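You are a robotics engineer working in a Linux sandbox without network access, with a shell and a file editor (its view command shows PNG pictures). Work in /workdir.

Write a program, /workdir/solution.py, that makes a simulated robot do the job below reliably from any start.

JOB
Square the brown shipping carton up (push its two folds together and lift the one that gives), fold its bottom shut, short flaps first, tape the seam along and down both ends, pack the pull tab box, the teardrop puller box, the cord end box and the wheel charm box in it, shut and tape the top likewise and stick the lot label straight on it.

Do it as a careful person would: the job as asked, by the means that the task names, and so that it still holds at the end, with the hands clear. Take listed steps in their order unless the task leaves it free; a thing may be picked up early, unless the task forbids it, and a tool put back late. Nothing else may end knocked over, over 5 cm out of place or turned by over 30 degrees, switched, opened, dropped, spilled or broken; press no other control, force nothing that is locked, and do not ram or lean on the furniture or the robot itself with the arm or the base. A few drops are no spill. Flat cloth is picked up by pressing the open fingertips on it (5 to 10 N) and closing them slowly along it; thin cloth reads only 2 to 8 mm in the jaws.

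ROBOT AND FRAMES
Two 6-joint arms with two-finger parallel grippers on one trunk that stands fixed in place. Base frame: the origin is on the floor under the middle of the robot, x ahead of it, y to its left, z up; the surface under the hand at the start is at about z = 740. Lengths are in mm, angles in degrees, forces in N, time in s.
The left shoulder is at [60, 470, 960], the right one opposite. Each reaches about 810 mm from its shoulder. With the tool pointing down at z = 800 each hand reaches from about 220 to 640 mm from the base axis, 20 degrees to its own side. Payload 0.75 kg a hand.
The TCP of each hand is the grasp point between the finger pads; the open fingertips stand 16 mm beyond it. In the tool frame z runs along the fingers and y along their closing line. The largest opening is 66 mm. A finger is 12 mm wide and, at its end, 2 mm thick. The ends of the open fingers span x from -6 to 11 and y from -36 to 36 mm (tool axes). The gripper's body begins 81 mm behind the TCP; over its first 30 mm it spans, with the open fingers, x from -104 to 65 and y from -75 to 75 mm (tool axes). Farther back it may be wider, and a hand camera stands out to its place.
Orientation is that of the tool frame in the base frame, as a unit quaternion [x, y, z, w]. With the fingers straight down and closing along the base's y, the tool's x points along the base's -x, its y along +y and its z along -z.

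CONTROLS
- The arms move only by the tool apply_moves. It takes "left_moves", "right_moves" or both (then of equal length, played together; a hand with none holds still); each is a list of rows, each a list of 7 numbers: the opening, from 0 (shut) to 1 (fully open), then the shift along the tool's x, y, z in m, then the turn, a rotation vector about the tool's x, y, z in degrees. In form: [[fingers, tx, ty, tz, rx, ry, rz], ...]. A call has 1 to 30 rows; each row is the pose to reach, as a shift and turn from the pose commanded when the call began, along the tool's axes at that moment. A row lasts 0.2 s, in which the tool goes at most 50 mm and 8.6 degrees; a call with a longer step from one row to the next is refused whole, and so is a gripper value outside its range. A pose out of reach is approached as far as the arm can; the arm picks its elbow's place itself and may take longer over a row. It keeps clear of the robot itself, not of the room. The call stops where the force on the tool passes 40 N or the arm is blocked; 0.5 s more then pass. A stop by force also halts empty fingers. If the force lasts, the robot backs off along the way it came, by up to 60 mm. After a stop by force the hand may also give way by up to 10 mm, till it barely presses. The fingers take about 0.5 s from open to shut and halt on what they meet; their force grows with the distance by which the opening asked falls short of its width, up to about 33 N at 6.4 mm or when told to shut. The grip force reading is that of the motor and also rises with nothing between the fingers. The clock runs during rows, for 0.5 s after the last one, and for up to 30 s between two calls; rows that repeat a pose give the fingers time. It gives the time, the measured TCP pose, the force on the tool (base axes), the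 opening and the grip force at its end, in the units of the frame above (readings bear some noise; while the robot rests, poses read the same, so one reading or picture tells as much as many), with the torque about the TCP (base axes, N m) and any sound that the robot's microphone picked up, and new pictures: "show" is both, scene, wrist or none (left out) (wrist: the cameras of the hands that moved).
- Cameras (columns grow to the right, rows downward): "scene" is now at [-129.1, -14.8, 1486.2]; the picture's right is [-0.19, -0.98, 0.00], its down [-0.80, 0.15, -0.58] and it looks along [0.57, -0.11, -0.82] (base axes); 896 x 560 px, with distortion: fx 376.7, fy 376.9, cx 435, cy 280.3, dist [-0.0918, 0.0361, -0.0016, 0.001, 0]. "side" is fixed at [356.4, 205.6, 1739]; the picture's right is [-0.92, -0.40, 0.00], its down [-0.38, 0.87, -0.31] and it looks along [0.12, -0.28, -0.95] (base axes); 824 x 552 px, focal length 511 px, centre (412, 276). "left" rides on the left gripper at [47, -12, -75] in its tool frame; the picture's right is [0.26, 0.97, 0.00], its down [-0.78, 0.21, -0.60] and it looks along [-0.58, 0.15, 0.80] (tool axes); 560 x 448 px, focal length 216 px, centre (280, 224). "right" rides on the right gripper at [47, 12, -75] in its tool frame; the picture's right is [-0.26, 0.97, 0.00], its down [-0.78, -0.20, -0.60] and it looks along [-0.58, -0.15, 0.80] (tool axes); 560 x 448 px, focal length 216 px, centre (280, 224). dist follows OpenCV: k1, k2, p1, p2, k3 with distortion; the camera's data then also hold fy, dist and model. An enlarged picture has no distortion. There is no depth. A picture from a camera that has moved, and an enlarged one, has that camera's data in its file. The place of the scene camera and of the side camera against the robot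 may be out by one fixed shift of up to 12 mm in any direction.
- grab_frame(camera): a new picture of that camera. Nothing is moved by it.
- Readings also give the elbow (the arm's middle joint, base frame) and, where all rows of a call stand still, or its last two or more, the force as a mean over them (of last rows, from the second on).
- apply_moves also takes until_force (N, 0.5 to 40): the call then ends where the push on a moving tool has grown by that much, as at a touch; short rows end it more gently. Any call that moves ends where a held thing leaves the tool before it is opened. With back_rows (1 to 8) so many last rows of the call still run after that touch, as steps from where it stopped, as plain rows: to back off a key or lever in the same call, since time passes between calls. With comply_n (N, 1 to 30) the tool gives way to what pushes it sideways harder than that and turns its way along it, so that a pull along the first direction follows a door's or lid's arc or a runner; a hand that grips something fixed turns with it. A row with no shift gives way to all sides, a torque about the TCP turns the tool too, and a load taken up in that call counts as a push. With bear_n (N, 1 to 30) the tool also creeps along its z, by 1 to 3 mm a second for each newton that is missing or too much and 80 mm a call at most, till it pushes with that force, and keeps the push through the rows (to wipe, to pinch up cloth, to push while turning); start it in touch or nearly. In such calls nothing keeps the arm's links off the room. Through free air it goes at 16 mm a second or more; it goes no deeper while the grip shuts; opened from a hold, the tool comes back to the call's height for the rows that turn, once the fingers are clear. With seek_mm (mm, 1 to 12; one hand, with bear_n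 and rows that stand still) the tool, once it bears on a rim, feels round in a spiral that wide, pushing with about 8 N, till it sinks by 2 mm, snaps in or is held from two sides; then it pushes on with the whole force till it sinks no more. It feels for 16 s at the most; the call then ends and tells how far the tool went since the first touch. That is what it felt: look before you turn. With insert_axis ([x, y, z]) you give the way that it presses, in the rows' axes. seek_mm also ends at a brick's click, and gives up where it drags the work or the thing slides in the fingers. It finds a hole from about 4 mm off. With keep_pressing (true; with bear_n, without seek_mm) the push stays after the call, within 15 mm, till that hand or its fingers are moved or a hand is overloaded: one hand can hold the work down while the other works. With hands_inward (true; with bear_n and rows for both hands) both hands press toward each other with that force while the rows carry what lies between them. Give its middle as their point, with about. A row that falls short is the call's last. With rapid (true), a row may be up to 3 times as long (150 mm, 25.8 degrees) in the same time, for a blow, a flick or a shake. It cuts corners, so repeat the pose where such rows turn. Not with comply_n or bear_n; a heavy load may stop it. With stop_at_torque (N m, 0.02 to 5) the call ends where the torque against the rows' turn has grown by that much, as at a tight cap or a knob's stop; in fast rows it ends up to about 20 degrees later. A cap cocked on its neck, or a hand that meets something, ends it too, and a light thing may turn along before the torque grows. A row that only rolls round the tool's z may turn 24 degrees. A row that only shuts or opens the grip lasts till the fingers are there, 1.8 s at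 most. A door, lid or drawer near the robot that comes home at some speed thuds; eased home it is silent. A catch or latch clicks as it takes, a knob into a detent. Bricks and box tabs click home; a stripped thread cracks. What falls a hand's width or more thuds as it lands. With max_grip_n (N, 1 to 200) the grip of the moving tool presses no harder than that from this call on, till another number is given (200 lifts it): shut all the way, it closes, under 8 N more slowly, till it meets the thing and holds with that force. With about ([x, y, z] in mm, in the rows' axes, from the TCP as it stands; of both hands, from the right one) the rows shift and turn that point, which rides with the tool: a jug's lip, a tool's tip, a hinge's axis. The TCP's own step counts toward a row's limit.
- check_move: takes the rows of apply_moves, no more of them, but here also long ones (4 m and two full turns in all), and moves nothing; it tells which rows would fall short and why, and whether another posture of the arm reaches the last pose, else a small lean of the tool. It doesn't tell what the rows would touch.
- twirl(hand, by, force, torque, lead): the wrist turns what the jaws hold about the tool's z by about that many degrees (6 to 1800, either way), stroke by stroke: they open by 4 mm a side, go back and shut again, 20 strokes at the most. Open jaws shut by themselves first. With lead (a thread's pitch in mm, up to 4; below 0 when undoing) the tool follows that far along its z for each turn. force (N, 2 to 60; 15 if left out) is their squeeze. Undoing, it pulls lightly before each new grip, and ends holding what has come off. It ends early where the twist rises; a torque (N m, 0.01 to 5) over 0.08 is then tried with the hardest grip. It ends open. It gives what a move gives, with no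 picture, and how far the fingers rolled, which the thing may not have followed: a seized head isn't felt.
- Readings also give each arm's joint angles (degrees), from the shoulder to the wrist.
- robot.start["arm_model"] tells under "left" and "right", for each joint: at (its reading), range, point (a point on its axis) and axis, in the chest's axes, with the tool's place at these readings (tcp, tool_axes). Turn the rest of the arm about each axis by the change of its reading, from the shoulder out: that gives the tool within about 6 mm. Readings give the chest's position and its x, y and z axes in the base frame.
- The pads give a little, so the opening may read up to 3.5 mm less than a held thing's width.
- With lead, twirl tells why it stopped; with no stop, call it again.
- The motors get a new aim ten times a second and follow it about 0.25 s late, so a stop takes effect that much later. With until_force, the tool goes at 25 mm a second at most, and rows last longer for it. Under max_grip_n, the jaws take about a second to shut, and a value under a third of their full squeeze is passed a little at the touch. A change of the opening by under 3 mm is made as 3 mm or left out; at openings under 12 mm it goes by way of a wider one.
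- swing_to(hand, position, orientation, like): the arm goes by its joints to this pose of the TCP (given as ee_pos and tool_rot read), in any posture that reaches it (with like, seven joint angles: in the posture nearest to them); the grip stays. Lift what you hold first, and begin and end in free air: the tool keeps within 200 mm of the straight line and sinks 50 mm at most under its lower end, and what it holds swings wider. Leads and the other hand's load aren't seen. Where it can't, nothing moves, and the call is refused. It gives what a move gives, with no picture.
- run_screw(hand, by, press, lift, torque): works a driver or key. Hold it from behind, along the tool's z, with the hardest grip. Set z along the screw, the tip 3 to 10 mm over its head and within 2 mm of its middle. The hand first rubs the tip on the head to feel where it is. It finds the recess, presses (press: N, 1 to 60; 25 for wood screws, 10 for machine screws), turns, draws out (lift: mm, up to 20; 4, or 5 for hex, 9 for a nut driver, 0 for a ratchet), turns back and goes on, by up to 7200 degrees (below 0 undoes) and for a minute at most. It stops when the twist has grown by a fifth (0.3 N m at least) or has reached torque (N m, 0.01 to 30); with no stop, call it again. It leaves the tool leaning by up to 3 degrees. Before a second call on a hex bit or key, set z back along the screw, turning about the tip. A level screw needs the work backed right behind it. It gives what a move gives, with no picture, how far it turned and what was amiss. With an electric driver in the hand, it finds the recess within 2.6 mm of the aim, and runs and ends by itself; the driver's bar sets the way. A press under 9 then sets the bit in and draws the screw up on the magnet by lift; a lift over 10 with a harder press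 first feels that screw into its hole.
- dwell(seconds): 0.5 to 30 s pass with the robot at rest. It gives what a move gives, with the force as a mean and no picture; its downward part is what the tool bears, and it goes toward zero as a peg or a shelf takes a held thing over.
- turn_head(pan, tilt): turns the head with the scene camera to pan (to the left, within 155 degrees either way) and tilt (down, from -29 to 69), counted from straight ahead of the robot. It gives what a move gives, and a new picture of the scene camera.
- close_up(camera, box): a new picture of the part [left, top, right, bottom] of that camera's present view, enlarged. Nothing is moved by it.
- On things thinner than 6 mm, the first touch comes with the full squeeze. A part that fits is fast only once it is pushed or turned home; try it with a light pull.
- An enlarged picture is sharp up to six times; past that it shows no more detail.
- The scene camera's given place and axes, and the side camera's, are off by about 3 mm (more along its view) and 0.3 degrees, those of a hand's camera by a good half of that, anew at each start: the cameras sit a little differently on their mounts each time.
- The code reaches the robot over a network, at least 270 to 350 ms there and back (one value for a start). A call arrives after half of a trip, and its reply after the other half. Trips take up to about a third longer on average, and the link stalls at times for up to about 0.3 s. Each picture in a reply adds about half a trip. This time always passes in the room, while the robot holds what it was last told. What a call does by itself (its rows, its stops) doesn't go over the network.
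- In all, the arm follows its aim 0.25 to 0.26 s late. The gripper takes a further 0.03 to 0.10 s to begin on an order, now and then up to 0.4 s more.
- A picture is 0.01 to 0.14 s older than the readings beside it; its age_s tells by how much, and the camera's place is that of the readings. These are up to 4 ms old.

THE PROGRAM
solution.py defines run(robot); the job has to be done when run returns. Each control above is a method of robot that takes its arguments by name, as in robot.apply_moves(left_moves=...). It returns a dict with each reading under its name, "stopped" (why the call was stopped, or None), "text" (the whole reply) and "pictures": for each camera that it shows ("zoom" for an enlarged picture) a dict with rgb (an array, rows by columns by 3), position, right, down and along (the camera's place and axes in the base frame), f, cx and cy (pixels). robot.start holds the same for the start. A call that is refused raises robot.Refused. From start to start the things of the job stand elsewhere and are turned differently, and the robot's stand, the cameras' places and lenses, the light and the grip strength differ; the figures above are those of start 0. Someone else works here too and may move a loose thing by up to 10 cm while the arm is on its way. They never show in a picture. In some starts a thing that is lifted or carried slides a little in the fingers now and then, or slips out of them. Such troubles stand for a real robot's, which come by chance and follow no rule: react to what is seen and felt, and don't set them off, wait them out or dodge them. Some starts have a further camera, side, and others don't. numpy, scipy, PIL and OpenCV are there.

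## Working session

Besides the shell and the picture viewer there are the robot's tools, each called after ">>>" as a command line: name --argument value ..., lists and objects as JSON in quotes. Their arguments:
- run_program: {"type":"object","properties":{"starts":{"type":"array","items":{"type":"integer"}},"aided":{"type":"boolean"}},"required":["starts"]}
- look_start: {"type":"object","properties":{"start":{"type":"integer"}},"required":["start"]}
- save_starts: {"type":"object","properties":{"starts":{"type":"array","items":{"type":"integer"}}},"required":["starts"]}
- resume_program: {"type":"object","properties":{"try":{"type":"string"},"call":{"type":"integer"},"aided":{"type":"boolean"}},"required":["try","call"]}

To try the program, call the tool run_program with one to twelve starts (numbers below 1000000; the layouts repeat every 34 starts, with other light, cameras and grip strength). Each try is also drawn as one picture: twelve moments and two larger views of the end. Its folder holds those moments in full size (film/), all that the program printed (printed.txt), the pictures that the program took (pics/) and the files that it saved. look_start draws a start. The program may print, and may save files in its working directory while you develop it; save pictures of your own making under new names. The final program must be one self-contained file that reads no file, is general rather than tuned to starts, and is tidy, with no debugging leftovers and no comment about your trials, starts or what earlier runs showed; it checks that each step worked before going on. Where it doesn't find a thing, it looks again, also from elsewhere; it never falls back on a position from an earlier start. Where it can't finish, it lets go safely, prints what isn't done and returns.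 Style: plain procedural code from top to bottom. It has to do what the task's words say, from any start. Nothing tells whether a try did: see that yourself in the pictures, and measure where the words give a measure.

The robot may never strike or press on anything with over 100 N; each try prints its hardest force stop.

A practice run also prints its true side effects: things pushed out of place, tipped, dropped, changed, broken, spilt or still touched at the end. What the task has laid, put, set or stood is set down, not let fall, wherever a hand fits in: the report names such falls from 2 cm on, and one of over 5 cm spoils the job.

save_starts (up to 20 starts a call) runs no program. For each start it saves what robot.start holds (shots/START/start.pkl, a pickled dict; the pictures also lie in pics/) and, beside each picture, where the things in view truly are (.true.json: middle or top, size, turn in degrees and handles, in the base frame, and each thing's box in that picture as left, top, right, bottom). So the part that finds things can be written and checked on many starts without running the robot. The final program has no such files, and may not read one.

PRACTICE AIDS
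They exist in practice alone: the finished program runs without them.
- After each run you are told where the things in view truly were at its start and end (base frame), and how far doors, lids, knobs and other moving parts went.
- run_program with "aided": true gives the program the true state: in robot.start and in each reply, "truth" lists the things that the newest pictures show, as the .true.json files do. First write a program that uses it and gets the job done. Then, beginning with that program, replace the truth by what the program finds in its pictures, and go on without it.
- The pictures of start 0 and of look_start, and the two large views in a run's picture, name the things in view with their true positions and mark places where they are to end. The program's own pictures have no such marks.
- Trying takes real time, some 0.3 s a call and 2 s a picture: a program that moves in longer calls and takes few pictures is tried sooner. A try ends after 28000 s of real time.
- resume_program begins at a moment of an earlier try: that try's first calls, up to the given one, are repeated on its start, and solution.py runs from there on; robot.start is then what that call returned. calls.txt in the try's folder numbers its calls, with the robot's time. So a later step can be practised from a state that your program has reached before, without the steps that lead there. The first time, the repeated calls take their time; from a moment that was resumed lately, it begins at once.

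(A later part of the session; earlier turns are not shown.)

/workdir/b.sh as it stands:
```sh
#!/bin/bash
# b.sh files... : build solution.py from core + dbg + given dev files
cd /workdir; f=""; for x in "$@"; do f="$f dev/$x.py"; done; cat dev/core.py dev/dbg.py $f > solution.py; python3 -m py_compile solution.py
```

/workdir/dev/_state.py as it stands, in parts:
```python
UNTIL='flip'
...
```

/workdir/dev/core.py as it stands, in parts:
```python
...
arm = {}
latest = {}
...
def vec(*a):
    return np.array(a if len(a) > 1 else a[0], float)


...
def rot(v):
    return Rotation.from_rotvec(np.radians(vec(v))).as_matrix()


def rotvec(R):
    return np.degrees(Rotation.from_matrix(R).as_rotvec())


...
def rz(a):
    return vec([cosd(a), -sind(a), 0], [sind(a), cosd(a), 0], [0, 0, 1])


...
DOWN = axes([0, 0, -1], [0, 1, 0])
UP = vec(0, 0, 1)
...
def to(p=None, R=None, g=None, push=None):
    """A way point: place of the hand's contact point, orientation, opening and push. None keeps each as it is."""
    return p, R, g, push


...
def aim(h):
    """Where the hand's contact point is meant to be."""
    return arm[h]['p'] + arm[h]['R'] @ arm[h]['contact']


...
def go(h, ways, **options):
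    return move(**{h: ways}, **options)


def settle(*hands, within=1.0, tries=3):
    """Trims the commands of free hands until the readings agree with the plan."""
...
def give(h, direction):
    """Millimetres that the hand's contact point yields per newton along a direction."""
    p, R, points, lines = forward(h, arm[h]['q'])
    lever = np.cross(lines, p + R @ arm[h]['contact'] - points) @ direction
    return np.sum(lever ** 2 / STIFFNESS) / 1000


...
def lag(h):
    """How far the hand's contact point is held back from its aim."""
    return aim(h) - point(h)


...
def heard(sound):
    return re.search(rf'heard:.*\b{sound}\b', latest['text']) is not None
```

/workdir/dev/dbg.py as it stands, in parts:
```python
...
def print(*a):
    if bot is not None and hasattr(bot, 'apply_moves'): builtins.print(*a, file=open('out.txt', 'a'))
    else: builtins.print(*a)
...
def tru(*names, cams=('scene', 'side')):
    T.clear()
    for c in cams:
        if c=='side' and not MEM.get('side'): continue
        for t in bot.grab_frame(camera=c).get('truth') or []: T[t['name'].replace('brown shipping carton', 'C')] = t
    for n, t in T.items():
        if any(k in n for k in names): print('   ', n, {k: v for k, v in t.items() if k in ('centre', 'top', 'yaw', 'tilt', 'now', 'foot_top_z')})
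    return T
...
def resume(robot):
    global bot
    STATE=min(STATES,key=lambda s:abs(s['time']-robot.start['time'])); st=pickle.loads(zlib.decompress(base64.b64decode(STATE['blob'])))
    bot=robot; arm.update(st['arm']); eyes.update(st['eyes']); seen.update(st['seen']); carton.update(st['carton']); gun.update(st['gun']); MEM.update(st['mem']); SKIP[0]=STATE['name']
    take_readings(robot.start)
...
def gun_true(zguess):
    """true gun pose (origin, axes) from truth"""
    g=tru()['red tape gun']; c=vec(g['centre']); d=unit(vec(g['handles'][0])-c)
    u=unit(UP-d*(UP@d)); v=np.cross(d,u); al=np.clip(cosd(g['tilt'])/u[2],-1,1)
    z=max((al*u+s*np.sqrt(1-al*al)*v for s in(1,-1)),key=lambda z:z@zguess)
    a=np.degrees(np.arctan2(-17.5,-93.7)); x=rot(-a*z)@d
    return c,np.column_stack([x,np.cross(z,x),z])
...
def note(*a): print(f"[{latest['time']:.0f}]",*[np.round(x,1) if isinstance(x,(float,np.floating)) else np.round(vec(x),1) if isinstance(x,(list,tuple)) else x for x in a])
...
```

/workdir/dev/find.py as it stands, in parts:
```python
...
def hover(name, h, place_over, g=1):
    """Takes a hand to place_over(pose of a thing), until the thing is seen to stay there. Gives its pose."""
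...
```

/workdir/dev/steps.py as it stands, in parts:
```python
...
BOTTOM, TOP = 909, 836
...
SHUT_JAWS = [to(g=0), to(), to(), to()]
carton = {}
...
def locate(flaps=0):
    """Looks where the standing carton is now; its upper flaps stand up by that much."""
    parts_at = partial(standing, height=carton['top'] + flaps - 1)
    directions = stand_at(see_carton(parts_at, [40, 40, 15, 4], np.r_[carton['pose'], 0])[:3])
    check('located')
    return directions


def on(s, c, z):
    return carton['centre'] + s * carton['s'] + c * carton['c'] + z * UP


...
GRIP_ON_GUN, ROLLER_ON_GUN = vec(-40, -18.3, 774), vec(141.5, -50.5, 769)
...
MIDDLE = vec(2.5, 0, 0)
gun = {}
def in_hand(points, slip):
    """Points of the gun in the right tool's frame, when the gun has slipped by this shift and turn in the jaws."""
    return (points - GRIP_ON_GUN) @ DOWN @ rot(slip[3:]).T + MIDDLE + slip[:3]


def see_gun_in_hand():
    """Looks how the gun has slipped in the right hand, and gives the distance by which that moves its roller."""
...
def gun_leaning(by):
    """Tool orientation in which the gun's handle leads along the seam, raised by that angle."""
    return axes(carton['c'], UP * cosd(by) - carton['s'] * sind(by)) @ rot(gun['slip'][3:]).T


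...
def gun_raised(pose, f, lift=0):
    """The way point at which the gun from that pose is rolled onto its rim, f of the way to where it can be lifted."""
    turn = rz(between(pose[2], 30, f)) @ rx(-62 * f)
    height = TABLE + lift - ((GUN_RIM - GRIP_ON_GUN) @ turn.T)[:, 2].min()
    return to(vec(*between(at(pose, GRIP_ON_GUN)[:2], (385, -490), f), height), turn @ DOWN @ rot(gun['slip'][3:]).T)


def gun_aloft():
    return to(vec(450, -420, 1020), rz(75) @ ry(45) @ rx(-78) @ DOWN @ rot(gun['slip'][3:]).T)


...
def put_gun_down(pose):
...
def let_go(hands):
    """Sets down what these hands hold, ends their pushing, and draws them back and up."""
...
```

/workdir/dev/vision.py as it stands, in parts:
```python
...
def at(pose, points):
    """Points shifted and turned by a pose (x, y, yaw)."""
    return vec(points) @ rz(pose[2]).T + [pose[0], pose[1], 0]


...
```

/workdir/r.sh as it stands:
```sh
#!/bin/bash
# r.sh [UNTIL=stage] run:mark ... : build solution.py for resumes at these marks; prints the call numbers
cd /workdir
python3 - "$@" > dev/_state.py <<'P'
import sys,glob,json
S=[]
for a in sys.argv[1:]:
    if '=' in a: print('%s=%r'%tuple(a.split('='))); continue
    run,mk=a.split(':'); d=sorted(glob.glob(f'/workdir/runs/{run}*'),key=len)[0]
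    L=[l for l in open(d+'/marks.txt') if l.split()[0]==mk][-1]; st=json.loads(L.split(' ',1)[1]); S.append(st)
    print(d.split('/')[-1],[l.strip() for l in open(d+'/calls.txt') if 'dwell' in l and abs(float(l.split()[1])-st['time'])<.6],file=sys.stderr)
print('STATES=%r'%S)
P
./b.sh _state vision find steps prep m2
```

View /workdir/v/a.png

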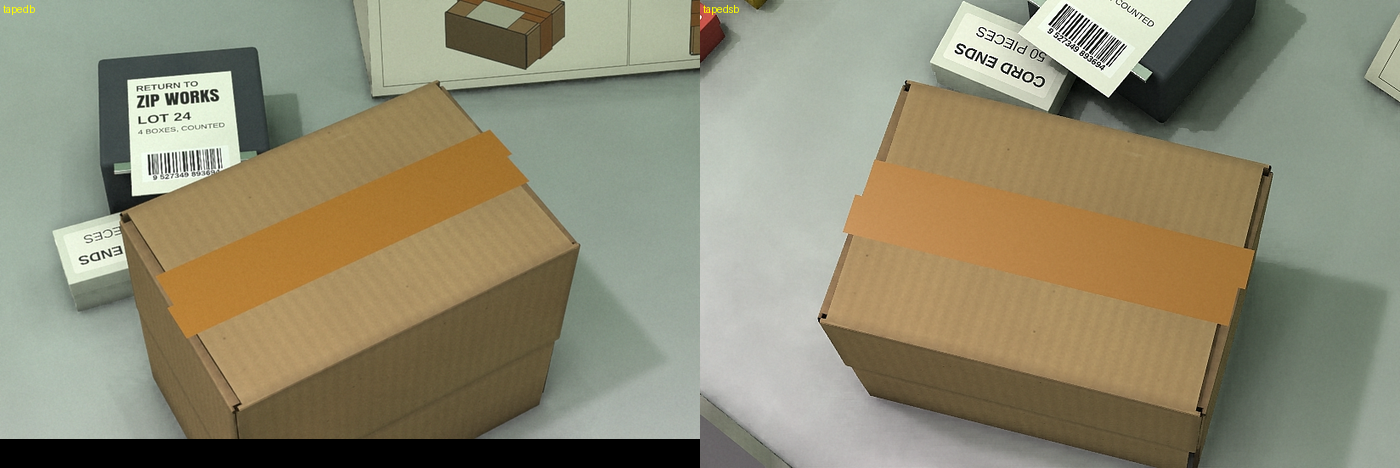

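```bash
cd /workdir && grep tape_seam runs/070_start6/log.txt | sed -E 's/ q\[[^]]*\]//; s/tape_seam://' | tail -7 | cut -c1-100; grep -B1 -E '^(gun|touch|wall|edge) ' runs/067_start0/out.txt runs/067_start18/out.txt runs/059*/out.txt runs/04[34]*/out.txt | grep -E 'heard|touch|wall' | sed -E 's/ (bbf|fbf|lbf|rbf|btf|ftf|ltf|rtf)=[0-9]*//g; s/ \| L \[[^]]*\]//; s/ d \[[^]]*\]//; s/  */ /g; s/runs.//; s/.out.txt//' | cut -c1-130
```

```text
613 1234 settle:309 r [426 -207 853] e[1.2 0.2 0.6] r[-0 -0 -0] F[3 1 -12] w21.8
614 1234 settle:309 r [426 -207 853] e[0.8 0.2 1.2] r[-0 -0 0] F[0 3 -13] w21.8
618 1236 r [420 -192 861] e[-3.3 4.8 -0.1] r[0 1 1] F[4 -1 -14] w22.3
620 1237 bear:356 r [418 -187 861] e[-3.1 7.3 3 ] r[1 0 0] F[-4 -11 -2] w22.6
621 1237 bear:356 r [414 -180 861] e[-1.6 5.6 2.9] r[1 0 0] F[-4 -11 -3] w23.2
622 1237 bear:356 r [412 -174 861] e[-1.3 4.2 1.8] r[1 0 0] F[-4 -12 -1] w23.5
627 1239 r [412 -174 903] e[-6.9 5.5 -2 ] r[1 1 0] F[4 -0 -13] w23.8
067_start0- >> heard: rip
067_start0:touch t=652 yaw -1.8 tilt 1 lw=89 R [ 4.3 -5.7 -1.9] roller [-126.9 1.9 865.7] a 89
067_start0- >> heard: rip
067_start0:wall t=656 yaw -1.9 tilt 1 lw=89 R [ 8.3 -6.1 -5.1] roller [-126.1 5.9 896.5] a 89
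067_start0- >> heard: rip
067_start0- >> heard: rip
067_start0:touch t=1236 yaw -1.4 tilt 0-103 lw=90 rw=90 R [17.5 -9.3 -2.8] roller [-125.9 -14.3 785.9] a 91
067_start0- >> heard: snap, rip
067_start0:wall t=1240 yaw -1.0 tilt 0-103 lw=90 rw=90 R [22.2 -9.8 -3.6] roller [-125.5 -13.1 819.6] a 92
067_start18- >> heard: rip
067_start18:touch t=623 yaw -0.4 tilt 0 lw=89 R [ 5. -3.2 -3.6] roller [-125.1 0.3 869.2] a 88
067_start18- >> heard: rip
067_start18:wall t=627 yaw -0.2 tilt 0 lw=88 R [10.1 -3. -3.3] roller [-124.8 1.5 902.8] a 88
067_start18- >> heard: rip
067_start18- >> heard: rip
067_start18:touch t=1141 yaw 0.6 tilt 0 lw=90 rw=90 R [ 6.4 -0.9 -0.4] roller [-126.4 -0.6 797.6] a 86
067_start18- >> heard: rip
067_start18:wall t=1145 yaw 0.5 tilt 0 lw=90 rw=90 R [11. -1.9 -0.3] roller [-126.2 -1.6 831.6] a 86
067_start18- >> heard: rip
059_start29- >> heard: rip, snap, rip, snap, rip, rip
059_start29:wall t=767 yaw 0.0 tilt 0 lw=90 rw=90 R [ 8. -0.2 0. ] roller [-125.5 -5.6 825. ] a 87
059_start29- >> heard: rip
```

```bash
cd /workdir
cat > dev/e36.py <<'P'


def run(robot):
    resume(robot); carton['top'] = top = BOTTOM
    a = arm['right']
    s, c = locate()
    for L, z in ((0, 774), (0, 764), (20, 768), (32, 768)):
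      try:
        GRIP_ON_GUN[2] = z; GRIP_ON_GUN[0] = -40 - L / 4
        a['contact'], gun['slip'] = MIDDLE, vec(0, 0, 0, 0, L, 0)
        Q = DOWN @ rot(gun['slip'][3:]).T
        pose = hover('tape gun', 'right', lambda pose: (at(pose, GRIP_ON_GUN) + 70 * UP, rz(pose[2]) @ Q))
        grip = at(pose, GRIP_ON_GUN)
        go('right', to(grip + 35 * UP, rz(pose[2]) @ Q)); settle('right')
        go('right', [to(grip)] + SHUT_JAWS, step=10)
        a.update(holds='tape gun', load=3.4, load_at=vec(-70, 25, 0))
        note('=== variant', L, z, a['width'], latest['right_gripper_force'])
        go('right', [gun_raised(pose, f) for f in np.linspace(.125, 1, 8)], step=15, turn=4)
        go('right', [gun_raised(pose, 1, 60), gun_aloft()], step=20, turn=5)
        go('right', to(on(-172, 0, top + 190), gun_leaning(68)), step=25, turn=5)
        see_gun_in_hand()
        a['contact'] = in_hand(ROLLER_ON_GUN, gun['slip'])
        go('right', [to(on(-152, 0, top - 25), gun_leaning(90)), to(on(-134, 0, top - 48))], step=20)
        settle('right')
        a['contact'] = MIDDLE; p0 = aim('right')
        for k in range(4, 41, 4):
            a['contact'] = MIDDLE
            go('right', [to(p0 + .8 * k * s * 0, gun_leaning(90 + k)), to(), to()], turn=2)
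            a['contact'] = in_hand(ROLLER_ON_GUN, gun['slip'])
            r = heard('rip'); tru(); g, G = gun_true(-a['facing'][:, 2])
            print(k, 'F %.1f give %.1f' % (lag('right') @ s / give('right', s), give('right', s)), 'w', a['width'], 'pry %.0f' % rotvec(a['facing'].T @ G @ DOWN @ rot(gun['slip'][3:]).T)[2], 'a %.0f' % np.degrees(np.arctan2(-G[2, 0], -G[:, 0] @ s)), 'RIP' * r)
            if r or a['width'] > 29: break
        a['contact'] = MIDDLE
        go('right', [to(p0, gun_leaning(90)), to(p0 - 10 * s - 15 * UP), to(on(-200, 0, top + 170), gun_leaning(80))], step=10, turn=4)
        see_gun_in_hand()
        put_gun_down(pose)
      except Trouble as e:
        print('TROUBLE', e); let_go(['right'])
P
./r.sh 067_start6:gunb; ./b.sh _state vision find steps prep e36
```

```text
067_start6 ['335 564.8 s dwell']
```

>>> resume_program --try "067_start6" --call 335 --aided true

```text
start 6: the program crashed; ended at 774 s after 142 calls; force stops 0; side effects: lot carton back bottom is still touched; lot carton front bottom is still touched; tape gun is still touched; picture: runs/071_start6/film.png
truly, at the start (base frame, mm): brown shipping carton middle [370.0, -240.0, 742.0], turned -90.0 degrees; pull tab box middle [265.0, -31.0, 757.0], turned 176.0 degrees; brown shipping carton inside top [330.0, -240.0, 818.0], turned -90.0 degrees; teardrop puller box middle [265.0, 91.0, 757.0], turned -38.0 degrees; cord end box middle [458.0, -63.0, 757.0], turned 121.0 degrees; wheel charm box middle [423.0, 71.0, 757.0], turned -21.0 degrees; lot label middle [554.0, 15.0, 815.0], turned -90.0 degrees; brown shipping carton left wall middle [370.0, -205.0, 748.0], turned to 2.0 degrees (shut 90.0, open 0.0); brown shipping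 carton back wall middle [370.0, -390.0, 751.0], turned to 178.0 degrees (shut 90.0, open 0.0); brown shipping carton front top flap middle [454.0, -240.0, 742.0], turned to 0.0 degrees (shut 90.0, open 0.0); brown shipping carton left top flap middle [450.0, -205.0, 748.0], turned to 0.0 degrees (shut 90.0, open 0.0); brown shipping carton back top flap middle [454.0, -390.0, 751.0], turned to 0.0 degrees (shut 90.0, open 0.0); brown shipping carton left bottom flap middle [290.0, -205.0, 748.0], turned to 0.0 degrees (shut 90.0, open 0.0); brown shipping carton front bottom flap middle [286.0, -240.0, 742.0], turned to 0.0 degrees (shut 90.0, open 0.0); brown shipping carton back bottom flap middle [286.0, -390.0, 751.0], turned to 0.0 degrees (shut 90.0, open 0.0); label feeder middle [580.0, 15.0, 777.0], turned -90.0 degrees
truly, at the end (base frame, mm): brown shipping carton middle [302.0, -108.0, 861.0], turned -67.0 degrees; pull tab box middle [450.0, 283.0, 757.0], turned -91.0 degrees; brown shipping carton inside top [373.0, -77.0, 901.0], turned -67.0 degrees; teardrop puller box middle [533.0, 288.0, 757.0], turned 90.0 degrees; cord end box middle [493.0, 65.0, 757.0], turned 103.0 degrees; wheel charm box middle [370.0, 288.0, 757.0], turned -90.0 degrees; lot label middle [554.0, 15.0, 815.0], turned -90.0 degrees; brown shipping carton left bottom flap middle [344.0, -12.0, 904.0], turned to 89.0 degrees (shut 90.0, open 0.0); red tape gun middle [457.0, -401.0, 970.0], turned 62.0 degrees; brown shipping carton front bottom flap middle [336.0, -93.0, 919.0], turned to 72.2 degrees (shut 90.0, open 0.0); brown shipping carton back bottom flap middle [412.0, -65.0, 920.0], turned to 71.0 degrees (shut 90.0, open 0.0); brown shipping carton left wall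 middle [329.0, 24.0, 861.0], turned to 88.4 degrees (shut 90.0, open 0.0); brown shipping carton back wall middle [445.0, -50.0, 861.0], turned to 91.6 degrees (shut 90.0, open 0.0); brown shipping carton right bottom flap middle [404.0, -146.0, 903.0], turned to 90.4 degrees (shut 90.0, open 0.0); brown shipping carton left top flap middle [330.0, 23.0, 782.0], turned to 0.9 degrees (shut 90.0, open 0.0); brown shipping carton front top flap middle [303.0, -107.0, 778.0], turned to 0.5 degrees (shut 90.0, open 0.0)
truly, parts that move: brown shipping carton left wall turns from 90 (shut) to 0 (open) degrees: 2 at the start, 2 to 88.4 on the way, 88.4 at the end; brown shipping carton back wall turns from 90 (shut) to 0 (open) degrees: 178 at the start, 91.6 to 178 on the way, 91.6 at the end; brown shipping carton front top flap turns from 90 (shut) to 0 (open) degrees: 0 at the start, 0 to 0.6 on the way, 0.5 at the end; brown shipping carton left top flap turns from 90 (shut) to 0 (open) degrees: 0 at the start, 0 to 1.1 on the way, 0.9 at the end; brown shipping carton back top flap turns from 90 (shut) to 0 (open) degrees: 0 at the start, 0 to 0 on the way, 0 at the end; brown shipping carton left bottom flap turns from 90 (shut) to 0 (open) degrees: 0 at the start, 0 to 90 on the way, 89 at the end; brown shipping carton front bottom flap turns from 90 (shut) to 0 (open) degrees: 0 at the start, 0 to 90.3 on the way, 72.2 at the end; brown shipping carton back bottom flap turns from 90 (shut) to 0 (open) degrees: 0 at the start, 0 to 90.3 on the way, 71 at the end
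Traceback (most recent call last):
  File "solution.py", line 1817, in run
    go('right', [gun_raised(pose, 1, 60), gun_aloft()], step=20, turn=5)
    ~~^^^^^^^^^^^^^^^^^^^^^^^^^^^^^^^^^^^^^^^^^^^^^^^^^^^^^^^^^^^^^^^^^^
  File "solution.py", line 293, in go
    return move(**{h: ways}, **options)
  File "solution.py", line 289, in move
    return send(rows, **options)
  File "solution.py", line 526, in send
    try: return _send(rows,**o)
                ~~~~~^^^^^^^^^^
  File "solution.py", line 253, in send
    raise Trouble(why or 'a pose was out of reach')
<run_path>.Trouble: a pose was out of reach

During handling of the above exception, another exception occurred:

Traceback (most recent call last):
  File "solution.py", line 1836, in run
    print('TROUBLE', e); let_go(['right'])
                         ~~~~~~^^^^^^^^^^^
  File "solution.py", line 1399, in let_go
    go(h, [to(push=SLACK), to(aim(h) + 15 * UP), to(vec(*aim(h)[:2], max(aim(h)[2], carton.get('top', 0) + 60)))] if aim(h)[2] > 800 else to())
    ~~^^^^^^^^^^^^^^^^^^^^^^^^^^^^^^^^^^^^^^^^^^^^^^^^^^^^^^^^^^^^^^^^^^^^^^^^^^^^^^^^^^^^^^^^^^^^^^^^^^^^^^^^^^^^^^^^^^^^^^^^^^^^^^^^^^^^^^^^^
  File "solution.py", line 293, in go
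    return move(**{h: ways}, **options)
  File "solution.py", line 289, in move
    return send(rows, **options)
  File "solution.py", line 526, in send
    try: return _send(rows,**o)
                ~~~~~^^^^^^^^^^
  File "solution.py", line 253, in send
    raise Trouble(why or 'a pose was out of reach')
<run_path>.Trouble: a pose was out of reach
```

```bash
cd /workdir && sed 's/  */ /g' runs/071_start6/out.txt | grep -v -e located -e carton0 -e '\] gun[0-9]' | cut -c1-130
```

```text
[585] === variant 0 774 21.8 22.0
[600] gun true roller [-178.4 -29.8 26.7] rot [-0.8 6.6 -0.7] seen [-181.2 -31.2 24.4]
4 F 0.6 give 6.4 w 21.8 pry -0 a 94 
8 F 2.5 give 6.2 w 21.8 pry 1 a 95 
12 F 3.5 give 6.0 w 22.3 pry -2 a 96 
16 F 3.6 give 5.8 w 23.2 pry -6 a 96 
20 F 3.9 give 5.6 w 24.1 pry -9 a 97 
 >> heard: rip
24 F 4.6 give 5.4 w 24.9 pry -13 a 97 RIP
 >> heard: snap
[637] gun true roller [-183.2 -28.5 26.3] rot [-1.1 6.3 -0.6] seen [-186. -31. 24.8]
[671] === variant 0 764 22.0 22.5
[685] gun true roller [-180.3 -31.5 18.8] rot [-0.8 7.7 -0. ] seen [-184.2 -30. 18.7]
4 F 0.8 give 6.5 w 22.0 pry -0 a 93 
8 F 2.6 give 6.4 w 22.0 pry -1 a 95 
12 F 3.3 give 6.2 w 22.3 pry -3 a 96 
16 F 3.7 give 5.9 w 23.2 pry -5 a 96 
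 >> heard: rip
20 F 4.4 give 5.7 w 24.1 pry -9 a 97 RIP
 >> heard: snap
[718] gun true roller [-181.1 -30.5 34.2] rot [-0.1 12.5 -0.5] seen [-184.7 -30. 37.6]
 >> right hand out of reach, approached as far as the arm can: row 24 (row 24: the arm can't take that pose from this posture; sho
TROUBLE a pose was out of reach
[758] === variant 20 768 22.0 22.5
 !! limit right [ 440.7 -427.9 999.3] [ 22.7 -13.7 143.9 68.6 -35.5 -174. ]
 >> right hand out of reach, approached as far as the arm can: row 17 (row 17: joint 6 at its end (1 is at the shoulder); short by
 !! limit right [ 446.7 -422.7 1006.2] [ 21.7 -14.1 142.6 67.2 -32.6 -175. ]
TROUBLE a pose was out of reach
 !! limit right [ 446.7 -422.7 1006.2] [ 21.7 -14.1 142.6 67.2 -32.6 -175. ]
 >> right hand out of reach, approached as far as the arm can: row 2 (row 2: joint 6 at its end (1 is at the shoulder); short by 9
 !! limit right [ 447. -423.3 1011.1] [ 21.3 -14.9 142.3 67.9 -31.8 -175. ]
```

```bash
cd /workdir; ls; ls dev | head -100; wc -l dev/core.py dev/vision.py dev/find.py dev/steps.py dev/prep.py dev/m2.py; cat b.sh r.sh l.sh
```

```text
__pycache__
b.sh
dev
l.sh
o.sh
pics
r.sh
runs
shots
solution.py
start0
v
_state.py
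c1.py
c2.py
cal1.py
core.py
dbg.py
dry.py
e1.py
e10.py
e11.py
e12.py
e13.py
e14.py
e15.py
e16.py
e17.py
e18.py
e19.py
e2.py
e20.py
e21.py
e22.py
e23.py
e24.py
e25.py
e26.py
e27.py
e28.py
e29.py
e3.py
e30.py
e31.py
e32.py
e33.py
e34.py
e35.py
e36.py
e4.py
e5.py
e6.py
e7.py
e8.py
e9.py
ed.py
find.py
fitk.py
fric.py
kin.py
lay.py
layouts.pkl
lib0.py
m1.py
m2.py
mont.py
off.py
offl.py
ol.py
prep.py
rect.py
srch.py
srch2.py
srch3.py
steps.py
sweep.py
t1.py
t10.py
t11.py
t12.py
t13.py
t14.py
t15.py
t2.py
t3.py
t4.py
t5.py
t6.py
t7.py
t8.py
t9.py
tp.py
vision.py
vision0.py
  361 dev/core.py
  167 dev/vision.py
  270 dev/find.py
  455 dev/steps.py
  376 dev/prep.py
   76 dev/m2.py
 1705 total
#!/bin/bash
# b.sh files... : build solution.py from core + dbg + given dev files
cd /workdir; f=""; for x in "$@"; do f="$f dev/$x.py"; done; cat dev/core.py dev/dbg.py $f > solution.py; python3 -m py_compile solution.py
#!/bin/bash
# r.sh [UNTIL=stage] run:mark ... : build solution.py for resumes at these marks; prints the call numbers
cd /workdir
python3 - "$@" > dev/_state.py <<'P'
import sys,glob,json
S=[]
for a in sys.argv[1:]:
    if '=' in a: print('%s=%r'%tuple(a.split('='))); continue
    run,mk=a.split(':'); d=sorted(glob.glob(f'/workdir/runs/{run}*'),key=len)[0]
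    L=[l for l in open(d+'/marks.txt') if l.split()[0]==mk][-1]; st=json.loads(L.split(' ',1)[1]); S.append(st)
    print(d.split('/')[-1],[l.strip() for l in open(d+'/calls.txt') if 'dwell' in l and abs(float(l.split()[1])-st['time'])<.6],file=sys.stderr)
print('STATES=%r'%S)
P
./b.sh _state vision find steps prep m2
#!/bin/bash
# l.sh run from to : out.txt between two stage names, compact
sed -n "/-- $2/,/-- ${3:-zzz}/p" /workdir/runs/$1/out.txt | grep -v -e 'hover' -e ' above' -e '^  *[-0-9]' -e calibr -e '\] carton[0-9]' | sed -e 's/  */ /g' -e 's/\[ /[/g' -e 's/ 8[0-9][0-9]\.[0-9]*\] yaw/] yaw/' -e 's/ 7[0-9][0-9]\.[0-9]*\] yaw/] yaw/' -e 's/ tilt 0//' -e 's/ [lr]w=[89][0-9]//g' -e 's/; the commanded.*//' -e 's/(the readings.*//' | cut -c1-${CUT:-170}
```

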